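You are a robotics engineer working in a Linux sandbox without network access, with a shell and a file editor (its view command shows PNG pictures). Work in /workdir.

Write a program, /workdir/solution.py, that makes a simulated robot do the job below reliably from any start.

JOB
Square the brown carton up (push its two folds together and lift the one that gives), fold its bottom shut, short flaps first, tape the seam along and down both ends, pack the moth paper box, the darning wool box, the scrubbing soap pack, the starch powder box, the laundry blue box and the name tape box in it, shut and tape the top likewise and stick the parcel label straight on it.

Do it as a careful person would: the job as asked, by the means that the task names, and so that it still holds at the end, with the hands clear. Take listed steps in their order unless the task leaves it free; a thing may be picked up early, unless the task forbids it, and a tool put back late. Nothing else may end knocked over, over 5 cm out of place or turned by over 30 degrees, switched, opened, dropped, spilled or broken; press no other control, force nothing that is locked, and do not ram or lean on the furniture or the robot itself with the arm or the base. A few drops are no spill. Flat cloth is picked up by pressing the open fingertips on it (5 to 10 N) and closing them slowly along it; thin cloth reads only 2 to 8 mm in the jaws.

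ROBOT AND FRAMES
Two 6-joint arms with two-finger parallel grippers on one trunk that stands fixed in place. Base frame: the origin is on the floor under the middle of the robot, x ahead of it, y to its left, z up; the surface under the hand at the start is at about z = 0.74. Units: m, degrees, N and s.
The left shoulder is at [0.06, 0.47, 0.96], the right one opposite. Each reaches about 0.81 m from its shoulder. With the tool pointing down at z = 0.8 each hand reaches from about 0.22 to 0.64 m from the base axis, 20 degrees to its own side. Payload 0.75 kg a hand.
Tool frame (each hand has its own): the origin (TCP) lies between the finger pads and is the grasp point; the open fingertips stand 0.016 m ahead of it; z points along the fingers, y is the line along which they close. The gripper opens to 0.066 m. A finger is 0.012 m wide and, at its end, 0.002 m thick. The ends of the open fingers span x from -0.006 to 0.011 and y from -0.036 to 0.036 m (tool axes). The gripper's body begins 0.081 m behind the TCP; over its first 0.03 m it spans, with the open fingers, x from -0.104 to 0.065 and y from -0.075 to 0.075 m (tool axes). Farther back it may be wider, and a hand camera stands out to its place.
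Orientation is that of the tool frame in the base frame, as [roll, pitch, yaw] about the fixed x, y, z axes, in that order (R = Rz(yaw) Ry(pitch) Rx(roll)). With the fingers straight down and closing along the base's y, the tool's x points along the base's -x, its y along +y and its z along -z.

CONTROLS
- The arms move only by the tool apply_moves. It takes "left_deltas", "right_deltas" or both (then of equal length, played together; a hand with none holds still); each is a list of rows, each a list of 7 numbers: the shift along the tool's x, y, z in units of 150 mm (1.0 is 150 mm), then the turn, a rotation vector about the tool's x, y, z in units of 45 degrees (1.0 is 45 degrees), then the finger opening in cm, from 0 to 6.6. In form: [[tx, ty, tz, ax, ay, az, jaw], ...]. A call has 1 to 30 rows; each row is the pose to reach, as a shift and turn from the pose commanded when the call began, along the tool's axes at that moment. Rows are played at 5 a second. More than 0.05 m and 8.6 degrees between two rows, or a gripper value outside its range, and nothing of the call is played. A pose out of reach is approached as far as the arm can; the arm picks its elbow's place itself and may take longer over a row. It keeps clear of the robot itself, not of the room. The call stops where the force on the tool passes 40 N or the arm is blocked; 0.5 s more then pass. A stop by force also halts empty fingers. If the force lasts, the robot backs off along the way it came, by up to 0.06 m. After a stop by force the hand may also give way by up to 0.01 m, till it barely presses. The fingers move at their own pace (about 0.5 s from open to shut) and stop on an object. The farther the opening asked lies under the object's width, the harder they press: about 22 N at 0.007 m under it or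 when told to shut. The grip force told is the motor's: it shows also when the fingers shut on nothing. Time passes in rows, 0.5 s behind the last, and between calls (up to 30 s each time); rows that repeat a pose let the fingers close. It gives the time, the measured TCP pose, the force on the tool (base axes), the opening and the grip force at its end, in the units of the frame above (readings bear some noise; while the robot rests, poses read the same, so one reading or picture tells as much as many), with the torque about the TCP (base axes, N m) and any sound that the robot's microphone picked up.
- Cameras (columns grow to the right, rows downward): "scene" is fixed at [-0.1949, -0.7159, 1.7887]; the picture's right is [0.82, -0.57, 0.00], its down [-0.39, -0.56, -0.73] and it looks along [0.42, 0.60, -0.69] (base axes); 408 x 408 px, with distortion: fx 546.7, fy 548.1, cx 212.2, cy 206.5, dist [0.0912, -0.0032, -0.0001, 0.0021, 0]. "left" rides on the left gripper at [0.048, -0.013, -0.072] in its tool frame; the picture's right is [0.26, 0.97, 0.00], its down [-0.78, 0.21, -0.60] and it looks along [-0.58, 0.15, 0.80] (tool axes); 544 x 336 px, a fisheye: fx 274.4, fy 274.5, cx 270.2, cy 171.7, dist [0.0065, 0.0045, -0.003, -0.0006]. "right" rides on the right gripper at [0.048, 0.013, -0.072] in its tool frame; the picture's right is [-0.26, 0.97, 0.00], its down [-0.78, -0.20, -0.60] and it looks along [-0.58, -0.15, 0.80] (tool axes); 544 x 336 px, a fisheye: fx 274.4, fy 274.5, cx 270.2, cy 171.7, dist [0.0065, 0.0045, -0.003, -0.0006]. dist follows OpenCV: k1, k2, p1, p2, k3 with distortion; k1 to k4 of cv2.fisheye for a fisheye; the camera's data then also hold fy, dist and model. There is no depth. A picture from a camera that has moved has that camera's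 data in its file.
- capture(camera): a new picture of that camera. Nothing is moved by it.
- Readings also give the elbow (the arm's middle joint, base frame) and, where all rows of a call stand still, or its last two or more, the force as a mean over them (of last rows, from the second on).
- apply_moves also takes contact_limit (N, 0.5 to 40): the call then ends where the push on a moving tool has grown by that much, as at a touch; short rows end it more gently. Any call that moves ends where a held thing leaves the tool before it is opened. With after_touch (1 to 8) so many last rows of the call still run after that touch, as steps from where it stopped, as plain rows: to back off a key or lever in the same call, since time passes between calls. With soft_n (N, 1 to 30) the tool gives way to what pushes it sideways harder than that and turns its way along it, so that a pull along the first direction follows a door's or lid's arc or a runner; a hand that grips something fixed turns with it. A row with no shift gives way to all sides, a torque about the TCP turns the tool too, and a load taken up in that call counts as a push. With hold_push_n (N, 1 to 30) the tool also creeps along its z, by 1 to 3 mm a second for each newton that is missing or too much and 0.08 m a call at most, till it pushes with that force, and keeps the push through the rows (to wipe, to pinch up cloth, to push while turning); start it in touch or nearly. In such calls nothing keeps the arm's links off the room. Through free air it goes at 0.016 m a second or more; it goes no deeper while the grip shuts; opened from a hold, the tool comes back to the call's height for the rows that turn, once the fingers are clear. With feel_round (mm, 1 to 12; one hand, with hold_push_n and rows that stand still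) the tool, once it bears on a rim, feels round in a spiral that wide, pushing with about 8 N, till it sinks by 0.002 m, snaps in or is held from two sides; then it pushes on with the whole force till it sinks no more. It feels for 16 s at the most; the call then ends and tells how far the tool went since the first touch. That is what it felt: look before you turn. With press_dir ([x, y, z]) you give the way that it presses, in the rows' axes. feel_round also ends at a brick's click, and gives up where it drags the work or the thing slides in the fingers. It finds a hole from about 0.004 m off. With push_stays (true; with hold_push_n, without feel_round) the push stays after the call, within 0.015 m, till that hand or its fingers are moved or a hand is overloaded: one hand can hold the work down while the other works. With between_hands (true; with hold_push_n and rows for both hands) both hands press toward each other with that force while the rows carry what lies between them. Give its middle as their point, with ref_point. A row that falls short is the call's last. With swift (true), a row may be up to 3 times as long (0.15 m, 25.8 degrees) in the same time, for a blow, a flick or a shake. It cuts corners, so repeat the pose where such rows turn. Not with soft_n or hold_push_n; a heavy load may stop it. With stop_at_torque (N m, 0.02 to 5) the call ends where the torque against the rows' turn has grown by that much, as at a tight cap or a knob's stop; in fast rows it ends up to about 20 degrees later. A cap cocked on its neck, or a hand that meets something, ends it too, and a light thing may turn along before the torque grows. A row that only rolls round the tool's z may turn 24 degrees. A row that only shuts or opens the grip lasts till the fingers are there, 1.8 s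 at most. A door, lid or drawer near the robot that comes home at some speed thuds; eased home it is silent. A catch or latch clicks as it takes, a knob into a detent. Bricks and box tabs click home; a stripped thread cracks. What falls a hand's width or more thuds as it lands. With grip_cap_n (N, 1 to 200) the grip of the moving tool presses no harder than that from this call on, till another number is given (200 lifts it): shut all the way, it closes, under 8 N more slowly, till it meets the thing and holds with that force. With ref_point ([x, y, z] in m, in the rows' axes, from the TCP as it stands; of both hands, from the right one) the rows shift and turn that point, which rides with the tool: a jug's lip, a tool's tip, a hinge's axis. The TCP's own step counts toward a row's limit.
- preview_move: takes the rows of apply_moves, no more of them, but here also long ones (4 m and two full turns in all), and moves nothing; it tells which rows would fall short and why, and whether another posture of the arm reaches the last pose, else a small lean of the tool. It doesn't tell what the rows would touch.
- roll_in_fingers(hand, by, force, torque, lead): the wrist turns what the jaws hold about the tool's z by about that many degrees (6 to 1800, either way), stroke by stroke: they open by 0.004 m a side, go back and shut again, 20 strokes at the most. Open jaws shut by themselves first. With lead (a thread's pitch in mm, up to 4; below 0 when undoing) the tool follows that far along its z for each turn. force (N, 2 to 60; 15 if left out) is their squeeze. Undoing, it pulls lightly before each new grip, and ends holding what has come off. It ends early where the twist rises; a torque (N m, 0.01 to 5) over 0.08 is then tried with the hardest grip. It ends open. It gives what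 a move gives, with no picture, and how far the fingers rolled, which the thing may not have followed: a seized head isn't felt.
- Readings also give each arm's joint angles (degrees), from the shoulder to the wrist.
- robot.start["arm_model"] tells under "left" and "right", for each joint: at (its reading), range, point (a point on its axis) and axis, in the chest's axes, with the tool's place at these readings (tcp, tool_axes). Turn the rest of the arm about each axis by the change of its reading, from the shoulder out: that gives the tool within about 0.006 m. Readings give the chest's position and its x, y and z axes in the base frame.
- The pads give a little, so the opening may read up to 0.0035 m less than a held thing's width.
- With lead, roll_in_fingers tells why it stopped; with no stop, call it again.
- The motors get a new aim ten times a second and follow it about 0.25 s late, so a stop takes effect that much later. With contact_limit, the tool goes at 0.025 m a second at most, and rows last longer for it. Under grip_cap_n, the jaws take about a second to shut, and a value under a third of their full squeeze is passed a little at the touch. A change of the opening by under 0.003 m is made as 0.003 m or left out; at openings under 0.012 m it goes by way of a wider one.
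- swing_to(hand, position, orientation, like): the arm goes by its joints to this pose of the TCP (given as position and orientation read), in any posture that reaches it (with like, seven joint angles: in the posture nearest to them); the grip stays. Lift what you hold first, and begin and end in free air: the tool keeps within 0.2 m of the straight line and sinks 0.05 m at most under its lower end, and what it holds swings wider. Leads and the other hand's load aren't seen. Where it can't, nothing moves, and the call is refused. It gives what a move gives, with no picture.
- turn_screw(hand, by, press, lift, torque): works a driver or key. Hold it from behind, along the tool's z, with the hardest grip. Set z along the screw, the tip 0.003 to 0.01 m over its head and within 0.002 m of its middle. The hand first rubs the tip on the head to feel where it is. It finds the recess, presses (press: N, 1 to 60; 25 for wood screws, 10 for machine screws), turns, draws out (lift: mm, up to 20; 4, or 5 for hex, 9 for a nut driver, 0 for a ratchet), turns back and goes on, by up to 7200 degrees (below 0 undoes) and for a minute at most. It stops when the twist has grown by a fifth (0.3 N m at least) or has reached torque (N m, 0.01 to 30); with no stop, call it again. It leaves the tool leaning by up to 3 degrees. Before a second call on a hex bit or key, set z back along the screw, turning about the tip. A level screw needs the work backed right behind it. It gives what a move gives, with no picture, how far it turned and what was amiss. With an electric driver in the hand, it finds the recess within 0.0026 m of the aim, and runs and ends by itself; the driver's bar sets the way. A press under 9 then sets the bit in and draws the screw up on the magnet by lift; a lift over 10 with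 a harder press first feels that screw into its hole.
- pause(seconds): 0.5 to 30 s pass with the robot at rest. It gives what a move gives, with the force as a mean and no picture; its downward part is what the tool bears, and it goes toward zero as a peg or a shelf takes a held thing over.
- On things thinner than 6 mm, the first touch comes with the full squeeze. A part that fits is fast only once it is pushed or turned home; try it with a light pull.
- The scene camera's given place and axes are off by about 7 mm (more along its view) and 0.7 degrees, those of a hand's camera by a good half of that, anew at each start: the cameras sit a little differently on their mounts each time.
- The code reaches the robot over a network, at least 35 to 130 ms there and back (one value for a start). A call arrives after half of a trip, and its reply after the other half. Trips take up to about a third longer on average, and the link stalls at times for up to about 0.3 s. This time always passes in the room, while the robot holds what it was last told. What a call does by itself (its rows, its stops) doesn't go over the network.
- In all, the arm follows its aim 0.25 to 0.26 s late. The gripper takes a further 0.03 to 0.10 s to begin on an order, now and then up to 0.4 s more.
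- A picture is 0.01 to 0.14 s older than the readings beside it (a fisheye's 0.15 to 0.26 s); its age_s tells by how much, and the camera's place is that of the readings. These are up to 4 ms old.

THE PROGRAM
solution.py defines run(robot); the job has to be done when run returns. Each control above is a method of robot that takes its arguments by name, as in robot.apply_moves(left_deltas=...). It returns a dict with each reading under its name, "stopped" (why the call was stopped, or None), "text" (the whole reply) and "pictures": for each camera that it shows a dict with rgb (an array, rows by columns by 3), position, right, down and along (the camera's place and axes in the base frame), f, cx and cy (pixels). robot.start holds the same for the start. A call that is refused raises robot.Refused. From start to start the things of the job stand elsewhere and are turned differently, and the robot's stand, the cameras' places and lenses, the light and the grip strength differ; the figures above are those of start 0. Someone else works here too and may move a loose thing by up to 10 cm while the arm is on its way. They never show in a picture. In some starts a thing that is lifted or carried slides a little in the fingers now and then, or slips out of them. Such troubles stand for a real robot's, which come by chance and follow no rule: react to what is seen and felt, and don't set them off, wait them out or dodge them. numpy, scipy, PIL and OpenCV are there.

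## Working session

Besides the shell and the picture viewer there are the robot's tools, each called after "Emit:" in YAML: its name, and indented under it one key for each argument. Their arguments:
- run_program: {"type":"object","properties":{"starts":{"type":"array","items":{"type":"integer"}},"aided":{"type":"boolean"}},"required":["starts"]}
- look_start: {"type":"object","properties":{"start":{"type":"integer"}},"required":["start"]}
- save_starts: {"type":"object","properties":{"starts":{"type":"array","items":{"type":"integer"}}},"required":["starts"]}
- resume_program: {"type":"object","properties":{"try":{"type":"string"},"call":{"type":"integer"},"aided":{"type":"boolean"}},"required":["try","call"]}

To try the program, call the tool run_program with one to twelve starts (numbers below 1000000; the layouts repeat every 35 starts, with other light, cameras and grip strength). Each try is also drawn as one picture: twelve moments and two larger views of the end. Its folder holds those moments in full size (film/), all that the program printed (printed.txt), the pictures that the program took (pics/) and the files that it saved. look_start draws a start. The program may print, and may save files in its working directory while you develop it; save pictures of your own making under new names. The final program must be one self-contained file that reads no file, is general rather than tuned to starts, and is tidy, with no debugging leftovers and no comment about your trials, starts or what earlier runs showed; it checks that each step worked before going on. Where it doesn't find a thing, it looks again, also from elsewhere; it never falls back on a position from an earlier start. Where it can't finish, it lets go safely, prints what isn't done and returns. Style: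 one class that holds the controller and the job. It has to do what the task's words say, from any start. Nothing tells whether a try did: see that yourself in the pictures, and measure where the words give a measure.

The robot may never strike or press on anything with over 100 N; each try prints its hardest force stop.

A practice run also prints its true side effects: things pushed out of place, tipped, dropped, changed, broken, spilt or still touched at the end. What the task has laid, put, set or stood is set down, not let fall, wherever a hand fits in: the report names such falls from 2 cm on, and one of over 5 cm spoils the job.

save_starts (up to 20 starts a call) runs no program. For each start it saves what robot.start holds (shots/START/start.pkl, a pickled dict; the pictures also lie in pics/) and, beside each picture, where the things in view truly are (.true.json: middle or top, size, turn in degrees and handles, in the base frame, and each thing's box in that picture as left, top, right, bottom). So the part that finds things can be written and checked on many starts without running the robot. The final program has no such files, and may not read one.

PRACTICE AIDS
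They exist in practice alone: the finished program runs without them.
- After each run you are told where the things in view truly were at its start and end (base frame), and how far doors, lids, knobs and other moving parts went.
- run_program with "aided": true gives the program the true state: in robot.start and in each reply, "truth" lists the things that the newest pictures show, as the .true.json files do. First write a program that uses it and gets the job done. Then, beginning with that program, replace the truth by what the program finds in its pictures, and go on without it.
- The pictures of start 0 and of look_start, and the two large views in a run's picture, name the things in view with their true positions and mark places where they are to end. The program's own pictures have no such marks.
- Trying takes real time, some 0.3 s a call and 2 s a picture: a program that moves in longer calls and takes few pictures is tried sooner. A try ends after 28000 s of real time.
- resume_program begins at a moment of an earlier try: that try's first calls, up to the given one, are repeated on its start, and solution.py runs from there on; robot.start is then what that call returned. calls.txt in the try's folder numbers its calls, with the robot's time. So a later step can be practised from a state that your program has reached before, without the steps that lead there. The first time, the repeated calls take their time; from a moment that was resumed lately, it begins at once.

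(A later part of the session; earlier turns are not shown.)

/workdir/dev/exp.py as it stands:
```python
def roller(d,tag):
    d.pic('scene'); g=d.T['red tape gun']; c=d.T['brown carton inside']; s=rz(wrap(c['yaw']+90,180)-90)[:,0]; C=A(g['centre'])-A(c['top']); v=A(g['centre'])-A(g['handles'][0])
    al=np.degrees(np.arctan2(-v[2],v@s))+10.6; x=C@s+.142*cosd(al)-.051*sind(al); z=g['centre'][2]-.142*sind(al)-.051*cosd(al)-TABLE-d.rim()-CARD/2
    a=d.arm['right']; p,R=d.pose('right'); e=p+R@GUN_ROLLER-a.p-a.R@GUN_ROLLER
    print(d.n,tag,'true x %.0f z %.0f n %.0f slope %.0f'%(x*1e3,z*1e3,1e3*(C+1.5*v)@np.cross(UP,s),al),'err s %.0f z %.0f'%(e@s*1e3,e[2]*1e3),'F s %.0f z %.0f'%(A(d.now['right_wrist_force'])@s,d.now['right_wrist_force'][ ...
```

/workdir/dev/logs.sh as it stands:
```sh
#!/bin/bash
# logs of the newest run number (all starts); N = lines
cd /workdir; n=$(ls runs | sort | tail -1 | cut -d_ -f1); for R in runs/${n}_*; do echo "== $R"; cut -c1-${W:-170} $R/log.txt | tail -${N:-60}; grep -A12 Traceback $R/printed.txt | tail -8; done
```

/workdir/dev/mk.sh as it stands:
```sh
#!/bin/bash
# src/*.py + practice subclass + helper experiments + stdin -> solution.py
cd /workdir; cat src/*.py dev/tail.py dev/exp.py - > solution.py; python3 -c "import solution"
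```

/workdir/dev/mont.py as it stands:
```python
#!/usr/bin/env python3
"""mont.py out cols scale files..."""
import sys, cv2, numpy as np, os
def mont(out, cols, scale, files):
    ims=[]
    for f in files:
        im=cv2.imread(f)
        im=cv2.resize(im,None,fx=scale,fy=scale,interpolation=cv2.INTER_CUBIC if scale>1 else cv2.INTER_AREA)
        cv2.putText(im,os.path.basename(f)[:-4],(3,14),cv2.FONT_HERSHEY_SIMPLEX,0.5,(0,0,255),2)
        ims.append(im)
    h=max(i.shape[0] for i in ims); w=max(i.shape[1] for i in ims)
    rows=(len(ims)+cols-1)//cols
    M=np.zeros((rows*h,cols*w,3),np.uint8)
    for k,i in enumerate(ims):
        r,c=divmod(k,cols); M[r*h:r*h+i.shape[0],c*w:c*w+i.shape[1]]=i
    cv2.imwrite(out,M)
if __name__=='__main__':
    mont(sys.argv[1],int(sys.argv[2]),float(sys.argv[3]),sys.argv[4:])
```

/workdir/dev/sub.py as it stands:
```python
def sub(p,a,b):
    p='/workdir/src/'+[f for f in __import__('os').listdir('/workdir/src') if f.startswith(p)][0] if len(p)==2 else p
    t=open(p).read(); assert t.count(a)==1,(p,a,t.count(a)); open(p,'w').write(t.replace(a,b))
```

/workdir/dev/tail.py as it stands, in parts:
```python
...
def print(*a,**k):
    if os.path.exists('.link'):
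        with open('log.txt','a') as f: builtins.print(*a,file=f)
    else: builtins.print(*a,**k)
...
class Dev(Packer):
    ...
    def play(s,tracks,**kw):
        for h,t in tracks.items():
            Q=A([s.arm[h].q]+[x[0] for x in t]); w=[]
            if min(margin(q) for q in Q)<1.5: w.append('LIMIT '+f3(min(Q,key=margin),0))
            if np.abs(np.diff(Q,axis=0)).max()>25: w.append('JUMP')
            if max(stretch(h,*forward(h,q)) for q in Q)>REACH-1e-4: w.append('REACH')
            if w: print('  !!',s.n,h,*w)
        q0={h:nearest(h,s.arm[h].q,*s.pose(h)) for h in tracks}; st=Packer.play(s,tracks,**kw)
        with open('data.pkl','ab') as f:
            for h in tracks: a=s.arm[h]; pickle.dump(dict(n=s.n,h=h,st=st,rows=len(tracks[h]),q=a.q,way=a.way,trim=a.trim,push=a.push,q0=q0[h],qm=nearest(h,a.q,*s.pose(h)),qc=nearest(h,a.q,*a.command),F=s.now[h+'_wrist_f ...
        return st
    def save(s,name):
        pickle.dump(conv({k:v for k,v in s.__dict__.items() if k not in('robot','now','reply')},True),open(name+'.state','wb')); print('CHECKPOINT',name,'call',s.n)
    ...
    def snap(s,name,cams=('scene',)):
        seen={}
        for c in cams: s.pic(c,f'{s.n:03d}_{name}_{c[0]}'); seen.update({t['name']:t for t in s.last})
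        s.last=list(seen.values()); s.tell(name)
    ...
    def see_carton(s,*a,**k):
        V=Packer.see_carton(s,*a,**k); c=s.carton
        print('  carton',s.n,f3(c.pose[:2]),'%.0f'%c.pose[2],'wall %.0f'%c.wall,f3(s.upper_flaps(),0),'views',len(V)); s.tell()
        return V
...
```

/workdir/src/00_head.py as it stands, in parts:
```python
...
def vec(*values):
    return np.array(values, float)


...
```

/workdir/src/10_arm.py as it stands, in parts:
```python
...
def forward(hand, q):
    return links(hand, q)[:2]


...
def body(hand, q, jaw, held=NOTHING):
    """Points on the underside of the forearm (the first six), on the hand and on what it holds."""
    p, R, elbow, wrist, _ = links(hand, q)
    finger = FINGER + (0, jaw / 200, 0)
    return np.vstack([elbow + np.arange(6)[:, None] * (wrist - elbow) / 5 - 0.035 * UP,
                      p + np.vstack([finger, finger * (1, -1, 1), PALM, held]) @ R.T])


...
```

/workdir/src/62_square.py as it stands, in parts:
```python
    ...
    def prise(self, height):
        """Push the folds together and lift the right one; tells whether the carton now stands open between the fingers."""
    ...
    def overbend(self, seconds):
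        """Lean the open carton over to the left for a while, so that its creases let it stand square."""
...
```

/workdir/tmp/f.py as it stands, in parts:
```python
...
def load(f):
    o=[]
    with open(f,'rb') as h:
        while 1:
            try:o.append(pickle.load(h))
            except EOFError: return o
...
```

View /workdir/runs/067_start5/film.png

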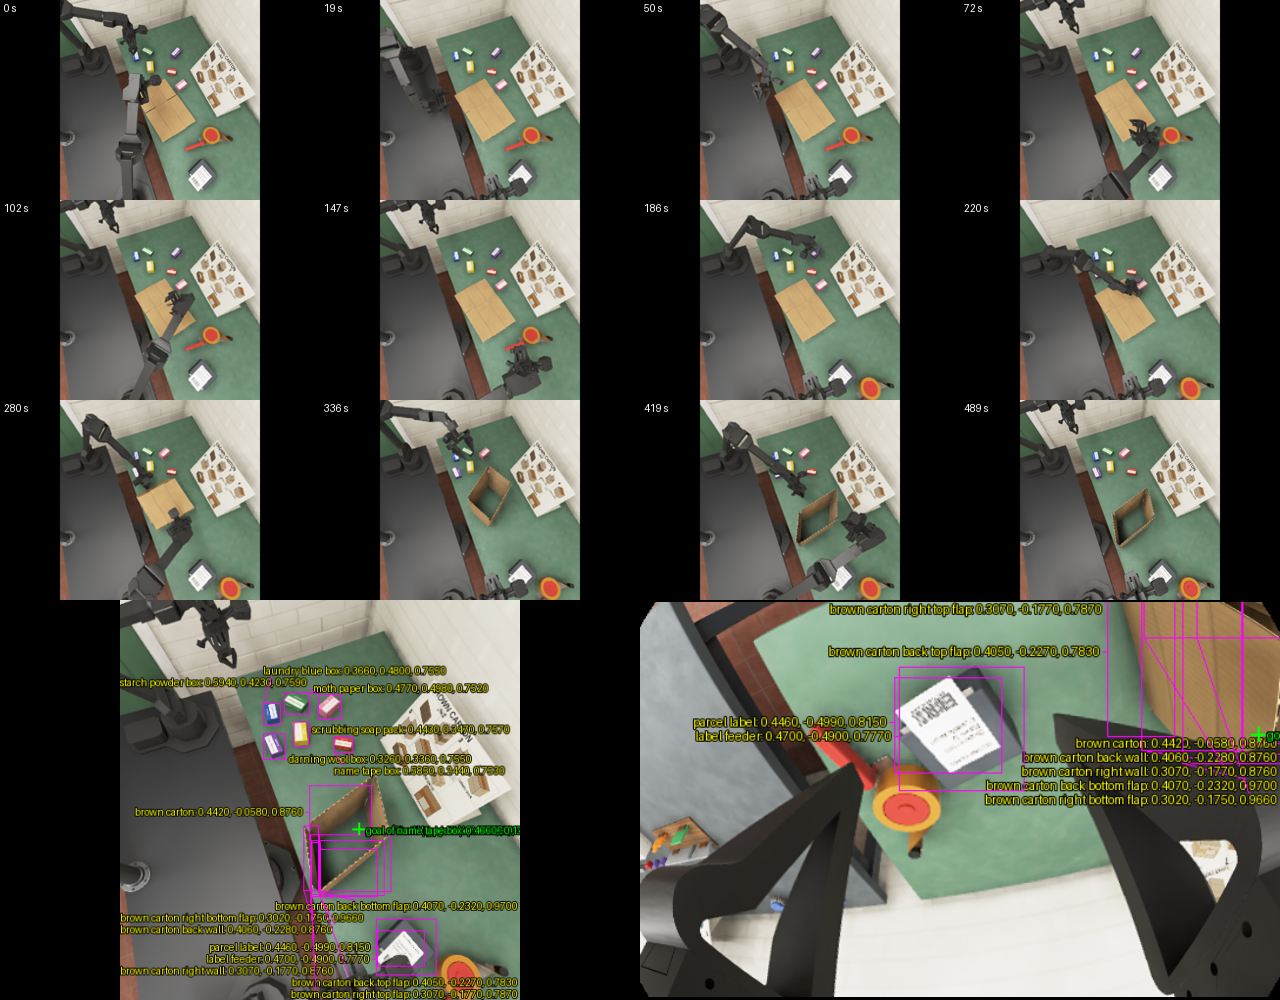

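```bash
cd /workdir; sed -n 104,135p runs/067_start5/calls.txt | cut -c1-200; ls runs/067_start5 | head -80 | tr '\n' ' '; python3 - <<'E'
import pickle,numpy as np
np.set_printoptions(precision=1,suppress=True,linewidth=200)
for r,a,b in (('067_start5',112,130),('067_start22',176,192)):
    f=open(f'runs/{r}/data.pkl','rb')
    exec(open('src/00_head.py').read()+open('src/10_arm.py').read())
    while True:
        try: d=pickle.load(f)
        except EOFError: break
        if a<=d['n']<=b:
            p,R=forward(d['h'],d['q']); pm,Rm=forward(d['h'],d['qm'])
            print(d['n'],d['h'][0],d['rows'],'goal',p*1000,'err',(pm-p)*1000,'F',np.array(d['F']),'push',d['push'],str(d['st'])[:20])
E
```

```text
104 244.6 s capture
105 251.4 s apply_moves
106 257.8 s apply_moves
107 259.0 s apply_moves
108 260.0 s apply_moves
109 261.0 s apply_moves
110 262.9 s apply_moves
111 263.7 s apply_moves
112 266.0 s apply_moves
113 266.8 s apply_moves
114 268.2 s apply_moves
115 269.2 s apply_moves
116 270.1 s apply_moves
117 271.8 s apply_moves
118 273.8 s apply_moves
119 275.4 s apply_moves
120 276.9 s apply_moves
121 278.5 s apply_moves
122 280.3 s apply_moves
123 281.9 s apply_moves
124 284.1 s apply_moves
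125 286.4 s apply_moves
126 291.4 s apply_moves
127 292.6 s apply_moves
128 293.6 s apply_moves
129 295.4 s apply_moves
130 299.0 s apply_moves
131 305.6 s pause
132 308.6 s apply_moves
133 309.6 s apply_moves
134 311.6 s apply_moves
135 311.7 s capture
c100.state c49.state calls.txt data.pkl film film.png log.txt pics printed.txt solution.py v0002l.pkl v0002l.png v0004r.pkl v0004r.png v0008l.pkl v0008l.png v0010l.pkl v0010l.png v0012l.pkl v0012l.png v0015l.pkl v0015l.png v0017l.pkl v0017l.png v0020l.pkl v0020l.png v0023l.pkl v0023l.png v0026r.pkl v0026r.png v0029r.pkl v0029r.png v0031r.pkl v0031r.png v0033r.pkl v0033r.png v0036r.pkl v0036r.png v0038r.pkl v0038r.png v0041r.pkl v0041r.png v0043r.pkl v0043r.png v0045r.pkl v0045r.png v0047l.pkl v0047l.png v0049l.pkl v0049l.png v0052r.pkl v0052r.png v0071l.pkl v0071l.png v0086l.pkl v0086l.png v0102l.pkl v0102l.png v0104r.pkl v0104r.png v0135l.pkl v0135l.png v0137r.pkl v0137r.png v0139l.pkl v0139l.png v0141r.pkl v0141r.png v0144l.pkl v0144l.png v0146r.pkl v0146r.png v0148l.pkl v0148l.png v0150r.pkl v0150r.png v0152l.pkl v0152l.png v0154r.pkl v0154r.png 112 r 10 goal [ 433.2 -236.7  758.7] err [0. 0. 0.] F [-2. -2.  4.] push [0. 0. 0.] stopped in row 8 (ri
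113 r 1 goal [ 433.2 -236.7  766.7] err [-2.2 -1.3 -5.4] F [ 1.5 -0.3 -1.5] push [0. 0. 0.] None
114 r 4 goal [ 432.1 -232.7  760.8] err [ 2.3 -4.9 -2.2] F [-5.  -5.2  7.6] push [0. 0. 0.] None
115 r 2 goal [ 432.1 -232.7  760.8] err [-0.6  4.5 -0.7] F [-0.1 -0.3 -1.5] push [0. 0. 0.] None
116 r 2 goal [ 432.1 -232.7  760.8] err [-0.1  1.4  0.6] F [ 2.7  2.5 -1.7] push [0. 0. 0.] None
117 r 5 goal [ 429.  -216.   760.8] err [ 1.6 -1.   0.5] F [-2.8 -4.8  0.6] push [-0.5  3.   0. ] None
118 l 7 goal [351.4 200.5 760.5] err [ 0.6  2.  -0.4] F [-3.2 15.3  7.1] push [  2.4 -12.8  -3. ] None
118 r 7 goal [ 430.6 -216.9  760.8] err [-0.3  2.7 -0.7] F [  1.4 -21.4   1.7] push [-4.  21.6  0. ] None
119 l 5 goal [351.3 200.6 765.5] err [-2.9  4.6 -4.9] F [ 0.1 17.2 -4.9] push [  3.5 -18.3   1.7] None
119 r 5 goal [ 428.8 -207.1  797.2] err [1.5 1.7 1.9] F [  4.  -19.6   2.3] push [-4.1 21.5 -2.1] None
120 l 4 goal [351.3 200.6 766.5] err [-3.5  3.7 -3.9] F [-1.4  8.2 -3.9] push [ 1.9 -9.9  1.7] None
120 r 4 goal [ 427.1 -197.6  825.2] err [1.2 1.4 2.2] F [  2.1 -10.1  -0.1] push [-2.2 11.6 -2. ] None
121 l 5 goal [351.3 200.6 768.5] err [-3.4  4.6 -3.3] F [ 0.5  5.  -3. ] push [ 1.1 -5.7  1.5] None
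121 r 5 goal [ 424.1 -181.8  853.6] err [-0.7  1.1  1.2] F [ 1.5 -5.5 -0.7] push [-1.3  6.7 -1.7] None
122 l 6 goal [356.5 172.9 771.2] err [1.4 0.8 0.1] F [-1.7  4.3  0.4] push [ 0.6 -3.1  1.3] None
122 r 6 goal [ 422.3 -172.1  894. ] err [-0.5  4.2  4.2] F [ 2.6 -1.6  1.2] push [-0.7  3.6 -1.5] None
123 l 5 goal [361.5 145.5 772.4] err [-1.7 -1.4  1.4] F [-0.4  1.9 -0.1] push [ 0.4 -2.2  1.3] None
123 r 5 goal [ 418.4 -150.5  917.4] err [-2.2  3.6  0.1] F [ 0.  -1.  -0.8] push [-0.5  2.6 -1.5] None
124 l 8 goal [361.2 147.3 770.1] err [-0.3  3.6 -1.9] F [-0.1  4.  -0.3] push [ 0.3 -1.3  1. ] None
124 r 8 goal [406.8 -88.1 920.3] err [ 3.4 -2.3  0.9] F [-2.5 -4.2  2.2] push [-0.3  1.6 -1.2] None
125 l 9 goal [348.5 216.1 970.1] err [-1.1  2.  -0.4] F [-0.4  1.3 -3. ] push [0. 0. 0.] None
126 l 21 goal [407.   -3.4 950.1] err [59.1 47.1 33.6] F [ 0.3 28.7 19.3] push [0. 0. 0.] None
127 l 13 goal [469.6  43.1 984.8] err [ 0.  0. -0.] F [-0.3  1.2  1.9] push [0. 0. 0.] stopped in row 2 (le
128 l 2 goal [469.6  43.1 984.8] err [ 0.6  2.1 -0.8] F [-0.1  2.3  5.1] push [ 0.  0. -6.] None
129 r 6 goal [ 425.  -186.4 1030.3] err [ 21.7 -40.  -14.9] F [ 0.3 -1.  -1.3] push [0. 0. 0.] None
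130 l 15 goal [448.1 159.7 913.6] err [-3.8  1.  -5.1] F [ 1.2 -1.6 -0.1] push [ 0.  0. -3.] None
176 r 1 goal [ 388.4 -202.8  765.9] err [-1.2 -1.4 -1.6] F [ 2.2  1.2 -1.7] push [0. 0. 0.] None
177 r 4 goal [ 390.8 -197.2  759.9] err [-0.6 -1.7 -1.9] F [-1.4 -1.4  1.3] push [0. 0. 0.] None
178 r 2 goal [ 390.8 -197.2  759.9] err [-0.  -0.1 -0.8] F [-0.1  0.6 -2.2] push [0. 0. 0.] None
179 r 5 goal [ 389.  -180.3  759.9] err [-1.5  0.7 -0.3] F [-2.8 -5.6  1.8] push [-0.3  3.   0. ] None
180 l 7 goal [343.8 242.6 758.6] err [1.4 2.3 0.1] F [-1.1 15.9  2.5] push [  1.3 -12.9  -3. ] None
180 r 7 goal [ 387.6 -179.6  759.9] err [-3.4  2.8 -0.4] F [  3.1 -17.7   0.4] push [-2.3 21.9  0. ] None
181 l 5 goal [343.8 242.6 763.6] err [-1.7  4.2 -4.9] F [ 0.7 17.8 -4. ] push [  1.9 -18.5   1.7] None
181 r 5 goal [ 386.5 -169.7  794.6] err [-0.2 -2.  -2.7] F [  2.5 -21.1  -0.9] push [-2.3 21.8 -2. ] None
182 l 4 goal [344.1 240.  764.7] err [ 1.2  6.  -2.1] F [-5.3 23.2 -0.9] push [  1.9 -18.5   1.7] None
182 r 4 goal [ 386.3 -167.2  795.9] err [ 1.3 -1.7 -0.8] F [ -0.1 -22.6   2. ] push [-2.3 21.8 -2. ] None
183 l 6 goal [343.6 244.5 762.4] err [-2.5  2.4 -1.5] F [-2.6 19.8  0. ] push [  1.9 -18.5   1.7] None
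183 r 6 goal [ 386.3 -167.2  795.9] err [ 0.6 -1.3 -0.6] F [ -0.3 -22.5   3.7] push [-2.3 21.8 -2. ] None
184 l 4 goal [343.8 242.6 764.6] err [ 2.4  5.  -1.9] F [-2.7 13.2 -3.9] push [  1.  -10.    1.7] None
184 r 4 goal [ 385.5 -160.1  822.6] err [-2.6  0.6  1. ] F [ 4.2 -9.6  2.2] push [-1.2 11.8 -2. ] None
185 l 5 goal [343.8 242.6 766.6] err [ 1.4  2.9 -1.3] F [-0.6  8.1 -3.8] push [ 0.6 -5.7  1.4] None
185 r 5 goal [ 383.9 -144.2  851. ] err [ 1.5 -0.9  1.8] F [ 1.  -7.1  0.9] push [-0.7  6.8 -1.7] None
186 l 6 goal [348.3 198.8 769.4] err [ 2.1  1.1 -0.2] F [-2.7  5.   0.6] push [ 0.3 -3.1  1.3] None
186 r 6 goal [ 384.5 -150.2  891.4] err [-1.8  0.9  1.5] F [ 2.7 -2.4  1.6] push [-0.4  3.7 -1.5] None
187 l 6 goal [352.9 155.1 770.5] err [ 0.3 -2.6  1.1] F [-1.9  2.3  0.7] push [ 0.2 -2.2  1.3] None
187 r 6 goal [ 383.9 -144.4  914.7] err [-4.5  2.2 -1.5] F [ 2.8  0.7 -0.6] push [-0.3  2.6 -1.5] None
188 l 8 goal [352.7 156.9 768.2] err [-0.1  4.2 -2.1] F [ 0.5  3.3 -1. ] push [ 0.1 -1.3  1. ] None
188 r 8 goal [377.4 -81.2 917.7] err [ 3.8 -2.7 -0. ] F [-1.3 -7.   1.9] push [-0.2  1.6 -1.2] None
189 l 9 goal [345.5 226.5 968.2] err [-2.6  1.7 -2.5] F [-0.1  1.1 -1.5] push [0. 0. 0.] None
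190 l 21 goal [455.9  51.4 984.9] err [ 0. -0. -0.] F [ 3.5 -2.1  1.7] push [0. 0. 0.] stopped in row 21 (l
191 l 13 goal [456.5  54.6 983.9] err [ 0. -0.  0.] F [-1.5  2.6 -0.2] push [0. 0. 0.] stopped in row 2 (le
192 l 2 goal [456.5  54.6 983.9] err [ 1.2  1.4 -0.4] F [-1.4  2.3  3.6] push [ 0.  0. -6.] None
```

```bash
cd /workdir; grep -n -A22 "def overbend" runs/063_start5/solution.py; grep -n -A4 "slide = np.clip" runs/063_start5/solution.py;  grep -n -A5 "def fold_aims\|def fingers" runs/063_start5/solution.py; ls runs/067_start5/film runs/067_start22/film runs/067_start5/pics | head -60 | tr '\n' ' '; python3 - <<'E'
import pickle,numpy as np
np.set_printoptions(precision=1,suppress=True,linewidth=200)
exec(open('src/00_head.py').read()+open('src/10_arm.py').read())
for r,a,b in (('063_start5',121,128),('067_start5',124,127)):
    f=open(f'runs/{r}/data.pkl','rb')
    while True:
        try: d=pickle.load(f)
        except EOFError: break
        if a<=d['n']<=b:
            p,R=forward(d['h'],d['q']); pm,Rm=forward(d['h'],d['qm'])
            print(d['n'],d['h'][0],d['rows'],'goal',p*1000,'err',(pm-p)*1000,'F',np.array(d['F']),'q',d['q'],'qm',d['qm'],'z',R[:,2],'x',R[:,0])
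E
```

```text
1223:    def overbend(self, seconds):
1224-        """Lean the open carton over to the left for a while, so that its creases let it stand square."""
1225-        along, wall = rz(self.carton.pose[2])[:, 0], self.carton.wall
1226-        self.go("left", [Aim(self.arm["left"].p - back * along + up * UP, push=ZERO) for back, up in ((0.03, 0.02), (0.07, 0.2))])
1227-        R = leaning(35) @ rz(90)
1228-        top = vec(0.06 + SHORT / 2 * cosd(wall), 0, SHORT + 2 * CARD)
1229-        self.go("left", self.at_carton([aim(top + vec(-0.1, 0, 0.06), R, TIP), aim(top + 0.02 * UP, R, TIP)]))
1230-        if not self.touch("left", -0.05 * UP):
1231-            raise Failed("the carton fell flat again")
1232-        top, R = self.point("left", TIP), self.arm["left"].R
1233-        self.go("left", Aim(push=-6 * UP))
1234-        self.go("right", [Aim(self.arm["right"].p + back * along + up * UP, push=ZERO) for back, up in ((0.04, 0.03), (0.1, 0.11))])
1235-
1236-        def arc(angle, force):
1237-            return aim(top + SHORT * (along * (cosd(angle) - cosd(wall)) + UP * (sind(angle) - sind(wall))), R, TIP, 0, -force * UP)
1238-
1239-        self.go("left", [arc(angle, 6 if angle < 130 else 3) for angle in range(105, 146, 10)], step=0.01)
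1240-        self.call("pause", seconds=seconds)
1241-        self.go("left", [arc(angle, 1) for angle in range(138, 97, -8)], step=0.015)
1242-        self.shift("left", 0.06 * UP, push=ZERO)
1243-
1244-    def square(self):
1245-        seconds = 6
1212:        slide = np.clip((vec(*self.bench[:2], TABLE) - fold) @ along - LONG / 2, 0.06, 0.15)
1213-        swing(55, 4, (8, 8), slide / 2, 0.012)
1214-        swing(75, 3, (18, 16), slide, 0.015)
1215-        swing(97, 2, (28, 23), slide, 0.015)
1216-        middle = self.point("right", TIP_EDGE) + 0.03 * far - (LONG / 2 + CARD + SHORT / 2 * cosd(97)) * along
1173:        def fingers(left, right, leans=(0, 0), push=ZERO):
1174-            return (aim(left, Y0 @ leaning(18 + leans[0]) @ rz(180), TIP_EDGE, 0, 0.85 * push),
1175-                    aim(right, Y0 @ rz(180) @ leaning(22 + leans[1]) @ rz(180), TIP_EDGE, 0, -push))
1176-
1177-        left, right = fold - 0.008 * along, fold + (LONG + 0.01) * along + rise(start)
1178-        self.travel(*pair(fingers(left + up * UP, right + up * UP) for up in (0.1, 0.02)))
runs/067_start22/film: 00_0s.png 01_33s.png 02_62s.png 03_97s.png 04_135s.png 05_170s.png 06_203s.png 07_269s.png 08_335s.png 09_412s.png 10_519s.png 11_612s.png  runs/067_start5/film: 00_0s.png 01_19s.png 02_50s.png 03_72s.png 04_102s.png 05_147s.png 06_186s.png 07_220s.png 08_280s.png 09_336s.png 10_419s.png 11_489s.png  runs/067_start5/pics: 000_left.json 000_left.png 000_right.json 000_right.png 000_scene.json 000_scene.png 002_left.json 002_left.png 004_right.json 004_right.png 010_left.json 010_left.png 012_left.json 012_left.png 015_left.json 015_left.png 019_left.json 019_left.png 022_left.json 022_left.png 026_left.json 026_left.png 030_left.json 030_left.png 035_right.json 035_right.png 039_right.json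 039_right.png 041_right.json 041_right.png 044_right.json 121 l 5 goal [362.1 142.5 772.3] err [1.6 0.7 0.7] F [-1.6  2.8  0.6] q [  37.1   29.3  120.2   84.6   23.4 -120.5] qm [  36.8   29.2  120.    84.5   23.7 -120.1] z [ 0.1 -0.6 -0.8] x [-0.1  0.8 -0.6]
121 r 5 goal [ 418.2 -154.8  916.1] err [ 1.9 -3.2  5.1] F [ 0.4 -1.1  0.4] q [ 27.   21.2  97.5  44.2  57.9 -96.8] qm [ 26.6  20.5  97.5  44.   58.2 -97.3] z [-0.1  0.6 -0.8] x [ 0.1 -0.8 -0.6]
122 l 8 goal [361.8 144.2 770. ] err [5.2 6.1 0.6] F [0.  7.1 0.2] q [  33.8   31.9  124.1  109.1   32.9 -147.7] qm [  32.7   31.8  124.5  109.9   33.3 -148. ] z [ 0.1 -0.7 -0.7] x [-0.1  0.7 -0.7]
122 r 8 goal [406.5 -92.4 919.1] err [  8.7 -10.2   6.8] F [-4.6 -9.4  7.7] q [ 32.6  24.9  94.3  53.3  54.8 -98. ] qm [ 31.   23.9  94.7  53.5  55.1 -99.1] z [-0.1  0.7 -0.7] x [ 0.1 -0.7 -0.7]
123 l 9 goal [348.9 213.  970. ] err [-0.3  0.4  1.6] F [ 1.2  0.1 -2.3] q [ 23.8  -5.7 126.9  57.1  45.  -93. ] qm [ 23.4  -5.8 127.1  58.   45.3 -94. ] z [ 0.1 -0.7 -0.7] x [-0.1  0.7 -0.7]
124 l 21 goal [431.6 -11.9 950.1] err [-1.7 -0.4  2.8] F [-2.9  3.3 -0.3] q [46.5 33.5 68.6 24.  50.  46.1] qm [46.5 33.3 68.5 24.2 50.4 45.8] z [ 0.1 -0.6 -0.8] x [-1.  -0.2  0. ]
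125 l 13 goal [433.1 -13.2 931.6] err [-0.  0.  0.] F [1.  0.3 1.9] q [46.5 34.4 71.  25.6 46.2 44. ] qm [46.5 34.4 71.  25.6 46.2 44. ] z [ 0.1 -0.6 -0.8] x [-1.  -0.2 -0. ]
126 l 2 goal [433.1 -13.2 931.6] err [ 0.1  0.9 -0.3] F [0.2 1.6 5.8] q [46.5 34.4 71.  25.6 46.2 44. ] qm [46.5 34.5 70.8 25.1 46.6 44.5] z [ 0.1 -0.6 -0.8] x [-1.  -0.2 -0. ]
127 r 6 goal [ 425.  -190.7 1029.1] err [-1.  -9.1  6.2] F [-0.1  0.  -1.2] q [ 19.7  12.5  90.9  46.5  74.2 -93.2] qm [ 18.7  10.9  91.8  46.3  74.5 -93.9] z [-0.1  0.7 -0.7] x [ 0.1 -0.7 -0.7]
128 l 15 goal [411.3 103.3 860.4] err [  1.2 -17.1  22. ] F [ 2.6 -8.  18.8] q [ 37.5  24.4 103.9  46.6  32.   12.2] qm [ 38.8  23.1 102.2  47.4  31.9  12.9] z [ 0.1 -0.6 -0.8] x [-1.  -0.2 -0. ]
124 l 8 goal [361.2 147.3 770.1] err [-0.3  3.6 -1.9] F [-0.1  4.  -0.3] q [  33.4   31.7  124.6  108.8   33.2 -148. ] qm [  33.    31.7  124.9  108.5   33.1 -148.1] z [ 0.1 -0.7 -0.7] x [-0.1  0.7 -0.7]
124 r 8 goal [406.8 -88.1 920.3] err [ 3.4 -2.3  0.9] F [-2.5 -4.2  2.2] q [ 33.1  25.1  93.6  53.2  54.6 -97.2] qm [ 32.6  25.1  93.7  53.7  54.6 -98. ] z [-0.1  0.7 -0.7] x [ 0.1 -0.7 -0.7]
125 l 9 goal [348.5 216.1 970.1] err [-1.1  2.  -0.4] F [-0.4  1.3 -3. ] q [ 23.2  -5.9 127.1  57.1  45.5 -93.5] qm [ 23.   -6.1 127.3  56.7  45.8 -93.9] z [ 0.1 -0.7 -0.7] x [-0.1  0.7 -0.7]
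126 l 21 goal [407.   -3.4 950.1] err [59.1 47.1 33.6] F [ 0.3 28.7 19.3] q [47.9 28.8 76.7 24.5 46.4 45.7] qm [40.9 25.9 75.9 22.7 46.5 45.5] z [ 0.1 -0.6 -0.8] x [-1.  -0.2 -0. ]
127 l 13 goal [469.6  43.1 984.8] err [ 0.  0. -0.] F [-0.3  1.2  1.9] q [40.8 26.  75.7 22.6 45.7 45.6] qm [40.8 26.  75.7 22.6 45.7 45.6] z [ 0.2 -0.6 -0.8] x [-1.  -0.3 -0.1]
```

```bash
cd /workdir; python3 dev/mont.py tmp/m.png 3 1.0 runs/067_start5/film/08_280s.png runs/067_start5/film/09_336s.png runs/067_start22/film/09_412s.png; python3 - <<'E'
import pickle,numpy as np
np.set_printoptions(precision=1,suppress=True,linewidth=200)
exec(open('src/00_head.py').read()+open('src/10_arm.py').read())
for ql,qr in (([40.9,25.9,75.9,22.7,46.5,45.5],[32.6,25.1,93.7,53.7,54.6,-98.]),([47.9,28.8,76.7,24.5,46.4,45.7],[32.6,25.1,93.7,53.7,54.6,-98.]),([46.5,33.3,68.5,24.2,50.4,45.8],[31.,23.9,94.7,53.5,55.1,-99.1])):
    a,b=body('left',vec(*ql),0),body('right',vec(*qr),0); D=cdist(a,b); i,j=np.unravel_index(D.argmin(),D.shape); print(D.min()*1000,i,j,a[i]*1000,b[j]*1000)
E
```

```text
101.10300971291649 24 30 [ 446.8   21.  1084.4] [ 431.7  -75.  1056.6]
58.09710804313532 24 32 [ 391.7  -26.8 1051.9] [ 382.5  -84.  1056.2]
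57.032203033797664 24 30 [ 415.2  -35.  1054.8] [ 435.3  -88.  1061.5]
```

View /workdir/tmp/m.png

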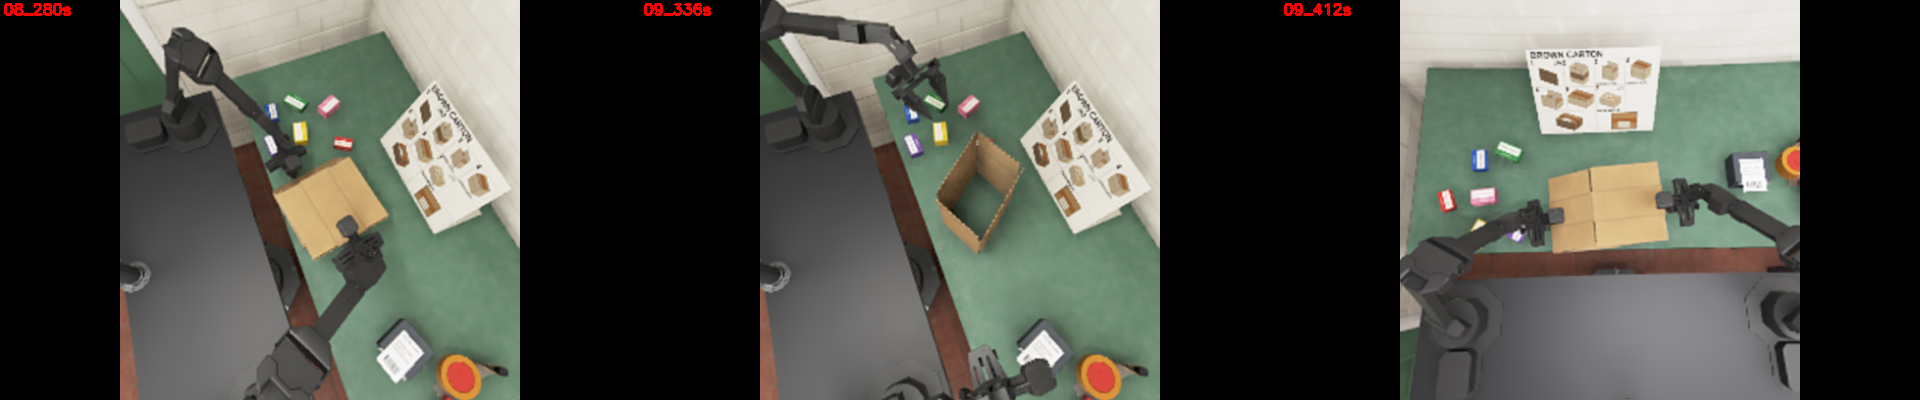

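```bash
cd /workdir; python3 - <<'E'
exec(open('dev/sub.py').read())
sub('dev/tail.py','''        return st
    def save''','''        if s.film and s.n>=s.film: s.snap('f')
        return st
    film=0
    def save''')
E
dev/mk.sh <<'E'
def trial(robot):
    d=Dev(robot,'067_start5/c100'); d.see_carton(walls=(2, 20, 45, 70, 90)); d.film=121
    if d.prise(0.002): d.overbend(3)
E
```

```text
(no output)
```

Emit:
resume_program:
  try: "067_start5"
  call: 100
  aided: true

```text
start 5: the program ran to its end; ended at 310 s after 47 calls; force stops 0; side effects: none; picture: runs/068_start5/film.png
truly, at the start (base frame, m): brown carton middle [0.403, 0.074, 0.742], turned -79.0 degrees; moth paper box middle [0.477, 0.498, 0.752], turned 127.0 degrees; brown carton inside top [0.359, 0.066, 0.828], turned -79.0 degrees; darning wool box middle [0.687, 0.393, 0.755], turned 31.0 degrees; scrubbing soap pack middle [0.443, 0.347, 0.757], turned 75.0 degrees; starch powder box middle [0.604, 0.106, 0.759], turned -163.0 degrees; laundry blue box middle [0.366, 0.48, 0.755], turned -98.0 degrees; name tape box middle [0.585, 0.244, 0.753], turned 147.0 degrees; parcel label middle [0.446, -0.499, 0.815], turned -71.0 degrees; brown carton front bottom flap middle [0.311, 0.057, 0.742], turned to 0.0 degrees (shut 90.0, open 0.0); brown carton left bottom flap middle [0.308, 0.092, 0.749], turned to 0.0 degrees (shut 90.0, open 0.0); brown carton back bottom flap middle [0.342, -0.11, 0.752], turned to 0.0 degrees (shut 90.0, open 0.0); brown carton left wall middle [0.396, 0.109, 0.749], turned to 2.0 degrees (shut 90.0, open 0.0); brown carton back wall middle [0.434, -0.093, 0.752], turned to 178.0 degrees (shut 90.0, open 0.0); brown carton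 left top flap middle [0.485, 0.125, 0.749], turned to 0.0 degrees (shut 90.0, open 0.0); brown carton front top flap middle [0.495, 0.092, 0.742], turned to 0.0 degrees (shut 90.0, open 0.0)
truly, at the end (base frame, m): brown carton middle [0.421, 0.035, 0.742], turned -78.0 degrees; moth paper box middle [0.477, 0.498, 0.752], turned 127.0 degrees; brown carton inside top [0.377, 0.026, 0.828], turned -78.0 degrees; darning wool box middle [0.326, 0.336, 0.755], turned 93.0 degrees; scrubbing soap pack middle [0.443, 0.347, 0.757], turned 75.0 degrees; starch powder box middle [0.594, 0.423, 0.759], turned -155.0 degrees; laundry blue box middle [0.366, 0.48, 0.755], turned -98.0 degrees; name tape box middle [0.585, 0.244, 0.753], turned 147.0 degrees; parcel label middle [0.446, -0.499, 0.815], turned -71.0 degrees; brown carton back wall middle [0.421, 0.036, 0.915], turned to 89.7 degrees (shut 90.0, open 0.0); brown carton back bottom flap middle [0.329, 0.017, 0.915], turned to 0.1 degrees (shut 90.0, open 0.0); brown carton back top flap middle [0.513, 0.055, 0.915], turned to 0.1 degrees (shut 90.0, open 0.0); brown carton right wall middle [0.446, -0.084, 0.829], turned to 90.3 degrees (shut 90.0, open 0.0); brown carton right bottom flap middle [0.357, -0.102, 0.829], turned to 0.0 degrees (shut 90.0, open 0.0); brown carton right top flap middle [0.534, -0.066, 0.829], turned to 0.0 degrees (shut 90.0, open 0.0); brown carton left wall middle [0.396, 0.155, 0.829], turned to 90.3 degrees (shut 90.0, open 0.0)
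truly, parts that move: brown carton front bottom flap turns from 90 (shut) to 0 (open) degrees: 0 at the start, 0 to 1.2 on the way, 1.2 at the end; brown carton left bottom flap turns from 90 (shut) to 0 (open) degrees: 0 at the start, 0 to 0 on the way, -0 at the end; brown carton back bottom flap turns from 90 (shut) to 0 (open) degrees: 0 at the start, 0 to 0.1 on the way, 0.1 at the end; brown carton left wall turns from 90 (shut) to 0 (open) degrees: 2 at the start, 2 to 135 on the way, 90.3 at the end; brown carton back wall turns from 90 (shut) to 0 (open) degrees: 178 at the start, 45 to 178 on the way, 89.7 at the end; brown carton left top flap turns from 90 (shut) to 0 (open) degrees: 0 at the start, 0 to 0 on the way, 0 at the end; brown carton front top flap turns from 90 (shut) to 0 (open) degrees: 0 at the start, 0 to 0 on the way, 0 at the end; brown carton back top flap turns from 90 (shut) to 0 (open) degrees: 0 at the start, 0 to 0.1 on the way, 0.1 at the end
```

```bash
cd /workdir; N=30 W=200 dev/logs.sh; python3 dev/mont.py tmp/m.png 4 0.9 $(ls runs/068*/*_f_s.png | head -8)
```

```text
== runs/068_start5
  carton 104 [0.421 -0.013] -79 wall 2 [0 0 0 0] views 2
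   T  babo=0 bato=0 bawa=178 frbo=0 frto=0 in[0.359 0.066 0.828] y-79 lebo=0 leto=0 lewa=2
   T f babo=0 bato=0 bawa=156 frbo=0 in[0.362 0.078 0.830] y-79 lebo=0 leto=0 lewa=24 ribo=-0
   T f babo=0 bawa=144 frbo=0 in[0.363 0.077 0.831] y-79 lebo=0 leto=0 lewa=36 ribo=-0 rito=-0
   T f babo=0 bawa=120 frbo=0 in[0.373 0.043 0.835] y-79 lebo=0 leto=0 lewa=60 ribo=-0 rito=-0
   T f babo=0 bawa=100 frbo=0 in[0.379 0.011 0.837] y-78 lebo=0 leto=0 lewa=80 ribo=-0 rito=-0
   T f babo=0 bawa=82 frbo=0 in[0.385 0.014 0.837] y-78 lebo=0 leto=0 lewa=98 ribo=-0 riwa=98
   T f babo=0 bato=0 bawa=81 in[0.378 0.023 0.829] y-79 lebo=-0 lewa=99 ribo=0 rito=-0 riwa=99
   T f babo=0 bato=0 bawa=81 frbo=1 in[0.378 0.023 0.829] y-79 lewa=99 ribo=0 rito=-0 riwa=99
   T f babo=0 bato=0 bawa=81 frbo=1 in[0.379 0.023 0.829] y-79 lewa=99 ribo=0 rito=-0 riwa=99
   T f babo=0 bato=0 bawa=81 frbo=1 in[0.379 0.023 0.828] y-79 lewa=99 ribo=0 rito=-0 riwa=99
   T f babo=0 bato=0 bawa=81 frbo=1 in[0.379 0.023 0.828] y-79 lewa=99 ribo=0 rito=-0 riwa=99
   T f babo=0 bato=0 bawa=45 frbo=1 in[0.376 0.027 0.828] y-79 lebo=-0 lewa=135 ribo=0 riwa=135
   T f babo=0 bato=0 bawa=81 frbo=1 in[0.377 0.026 0.828] y-78 lewa=99 ribo=0 rito=0 riwa=99
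   T f babo=0 bato=0 bawa=90 in[0.377 0.026 0.828] y-78 lebo=-0 lewa=90 ribo=0 rito=0 riwa=90
```

View /workdir/tmp/m.png

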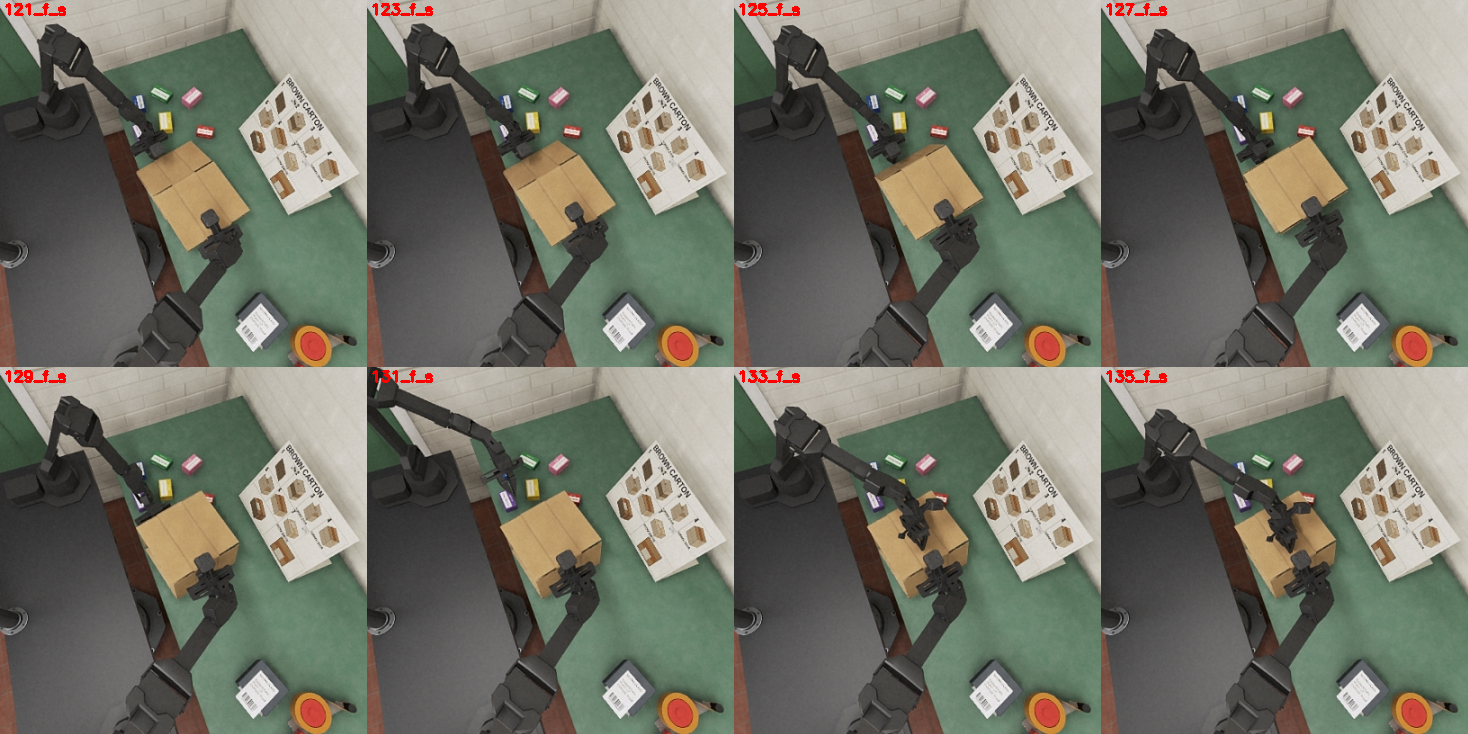

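```bash
cd /workdir; dev/mk.sh <<'E'
def trial(robot):
    d=Dev(robot); d.snap('a',('scene','left','right'))
E
```

```text
(no output)
```

Emit:
resume_program:
  try: "067_start5"
  call: 125
  aided: true

```text
start 5: the program ran to its end; ended at 287 s after 3 calls; force stops 0; side effects: post carton is still touched; post carton left is still touched; post carton right bottom is still touched; post carton back bottom is still touched; picture: runs/069_start5/film.png
truly, at the start (base frame, m): brown carton middle [0.403, 0.074, 0.742], turned -79.0 degrees; moth paper box middle [0.477, 0.498, 0.752], turned 127.0 degrees; brown carton inside top [0.359, 0.066, 0.828], turned -79.0 degrees; darning wool box middle [0.687, 0.393, 0.755], turned 31.0 degrees; scrubbing soap pack middle [0.443, 0.347, 0.757], turned 75.0 degrees; starch powder box middle [0.604, 0.106, 0.759], turned -163.0 degrees; laundry blue box middle [0.366, 0.48, 0.755], turned -98.0 degrees; name tape box middle [0.585, 0.244, 0.753], turned 147.0 degrees; parcel label middle [0.446, -0.499, 0.815], turned -71.0 degrees; brown carton front bottom flap middle [0.311, 0.057, 0.742], turned to 0.0 degrees (shut 90.0, open 0.0); brown carton left bottom flap middle [0.308, 0.092, 0.749], turned to 0.0 degrees (shut 90.0, open 0.0); brown carton back bottom flap middle [0.342, -0.11, 0.752], turned to 0.0 degrees (shut 90.0, open 0.0); brown carton left wall middle [0.396, 0.109, 0.749], turned to 2.0 degrees (shut 90.0, open 0.0); brown carton back wall middle [0.434, -0.093, 0.752], turned to 178.0 degrees (shut 90.0, open 0.0); brown carton left top flap middle [0.485, 0.125, 0.749], turned to 0.0 degrees (shut 90.0, open 0.0); brown carton front top flap middle [0.495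, 0.092, 0.742], turned to 0.0 degrees (shut 90.0, open 0.0)
truly, at the end (base frame, m): brown carton middle [0.391, 0.101, 0.915], turned -84.0 degrees; moth paper box middle [0.477, 0.498, 0.752], turned 127.0 degrees; darning wool box middle [0.326, 0.336, 0.755], turned 93.0 degrees; scrubbing soap pack middle [0.443, 0.347, 0.757], turned 75.0 degrees; starch powder box middle [0.594, 0.423, 0.759], turned -155.0 degrees; laundry blue box middle [0.366, 0.48, 0.755], turned -98.0 degrees; name tape box middle [0.585, 0.244, 0.753], turned 147.0 degrees; parcel label middle [0.446, -0.499, 0.815], turned -71.0 degrees; brown carton right wall middle [0.439, -0.066, 0.946], turned to 64.6 degrees (shut 90.0, open 0.0); brown carton right bottom flap middle [0.357, -0.083, 0.98], turned to 0.0 degrees (shut 90.0, open 0.0); brown carton left wall middle [0.416, 0.168, 1.007], turned to 64.6 degrees (shut 90.0, open 0.0); brown carton left bottom flap middle [0.334, 0.151, 1.041], turned to 0.0 degrees (shut 90.0, open 0.0); brown carton right top flap middle [0.52, -0.049, 0.911], turned to -0.0 degrees (shut 90.0, open 0.0); brown carton front bottom flap middle [0.306, 0.083, 0.951], turned to 0.0 degrees (shut 90.0, open 0.0); brown carton back wall middle [0.463, 0.001, 1.037], turned to 115.4 degrees (shut 90.0, open 0.0); brown carton left top flap middle [0.497, 0.185, 0.972], turned to 0.0 degrees (shut 90.0, open 0.0)
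truly, parts that move: brown carton front bottom flap turns from 90 (shut) to 0 (open) degrees: 0 at the start, 0 to 0 on the way, 0 at the end; brown carton left bottom flap turns from 90 (shut) to 0 (open) degrees: 0 at the start, 0 to 0 on the way, 0 at the end; brown carton back bottom flap turns from 90 (shut) to 0 (open) degrees: 0 at the start, 0 to 0.1 on the way, 0.1 at the end; brown carton left wall turns from 90 (shut) to 0 (open) degrees: 2 at the start, 2 to 64.9 on the way, 64.6 at the end; brown carton back wall turns from 90 (shut) to 0 (open) degrees: 178 at the start, 115.1 to 178 on the way, 115.4 at the end; brown carton left top flap turns from 90 (shut) to 0 (open) degrees: 0 at the start, 0 to 0 on the way, 0 at the end; brown carton front top flap turns from 90 (shut) to 0 (open) degrees: 0 at the start, 0 to 0 on the way, 0 at the end; brown carton right bottom flap turns from 90 (shut) to 0 (open) degrees: -0 at the start, -0 to -0 on the way, 0 at the end
```

```bash
cd /workdir; N=30 W=200 dev/logs.sh; python3 dev/mont.py tmp/m.png 3 0.9 $(ls runs/069*/*_a_?.png | head -8)
```

```text
== runs/069_start5
   T a C[0.391 0.101 0.915] yaw-84.0 tilt27 bawa=115 frbo=0 lebo=0 leto=0 lewa=65 ribo=0 rito=-0 riwa=65
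```

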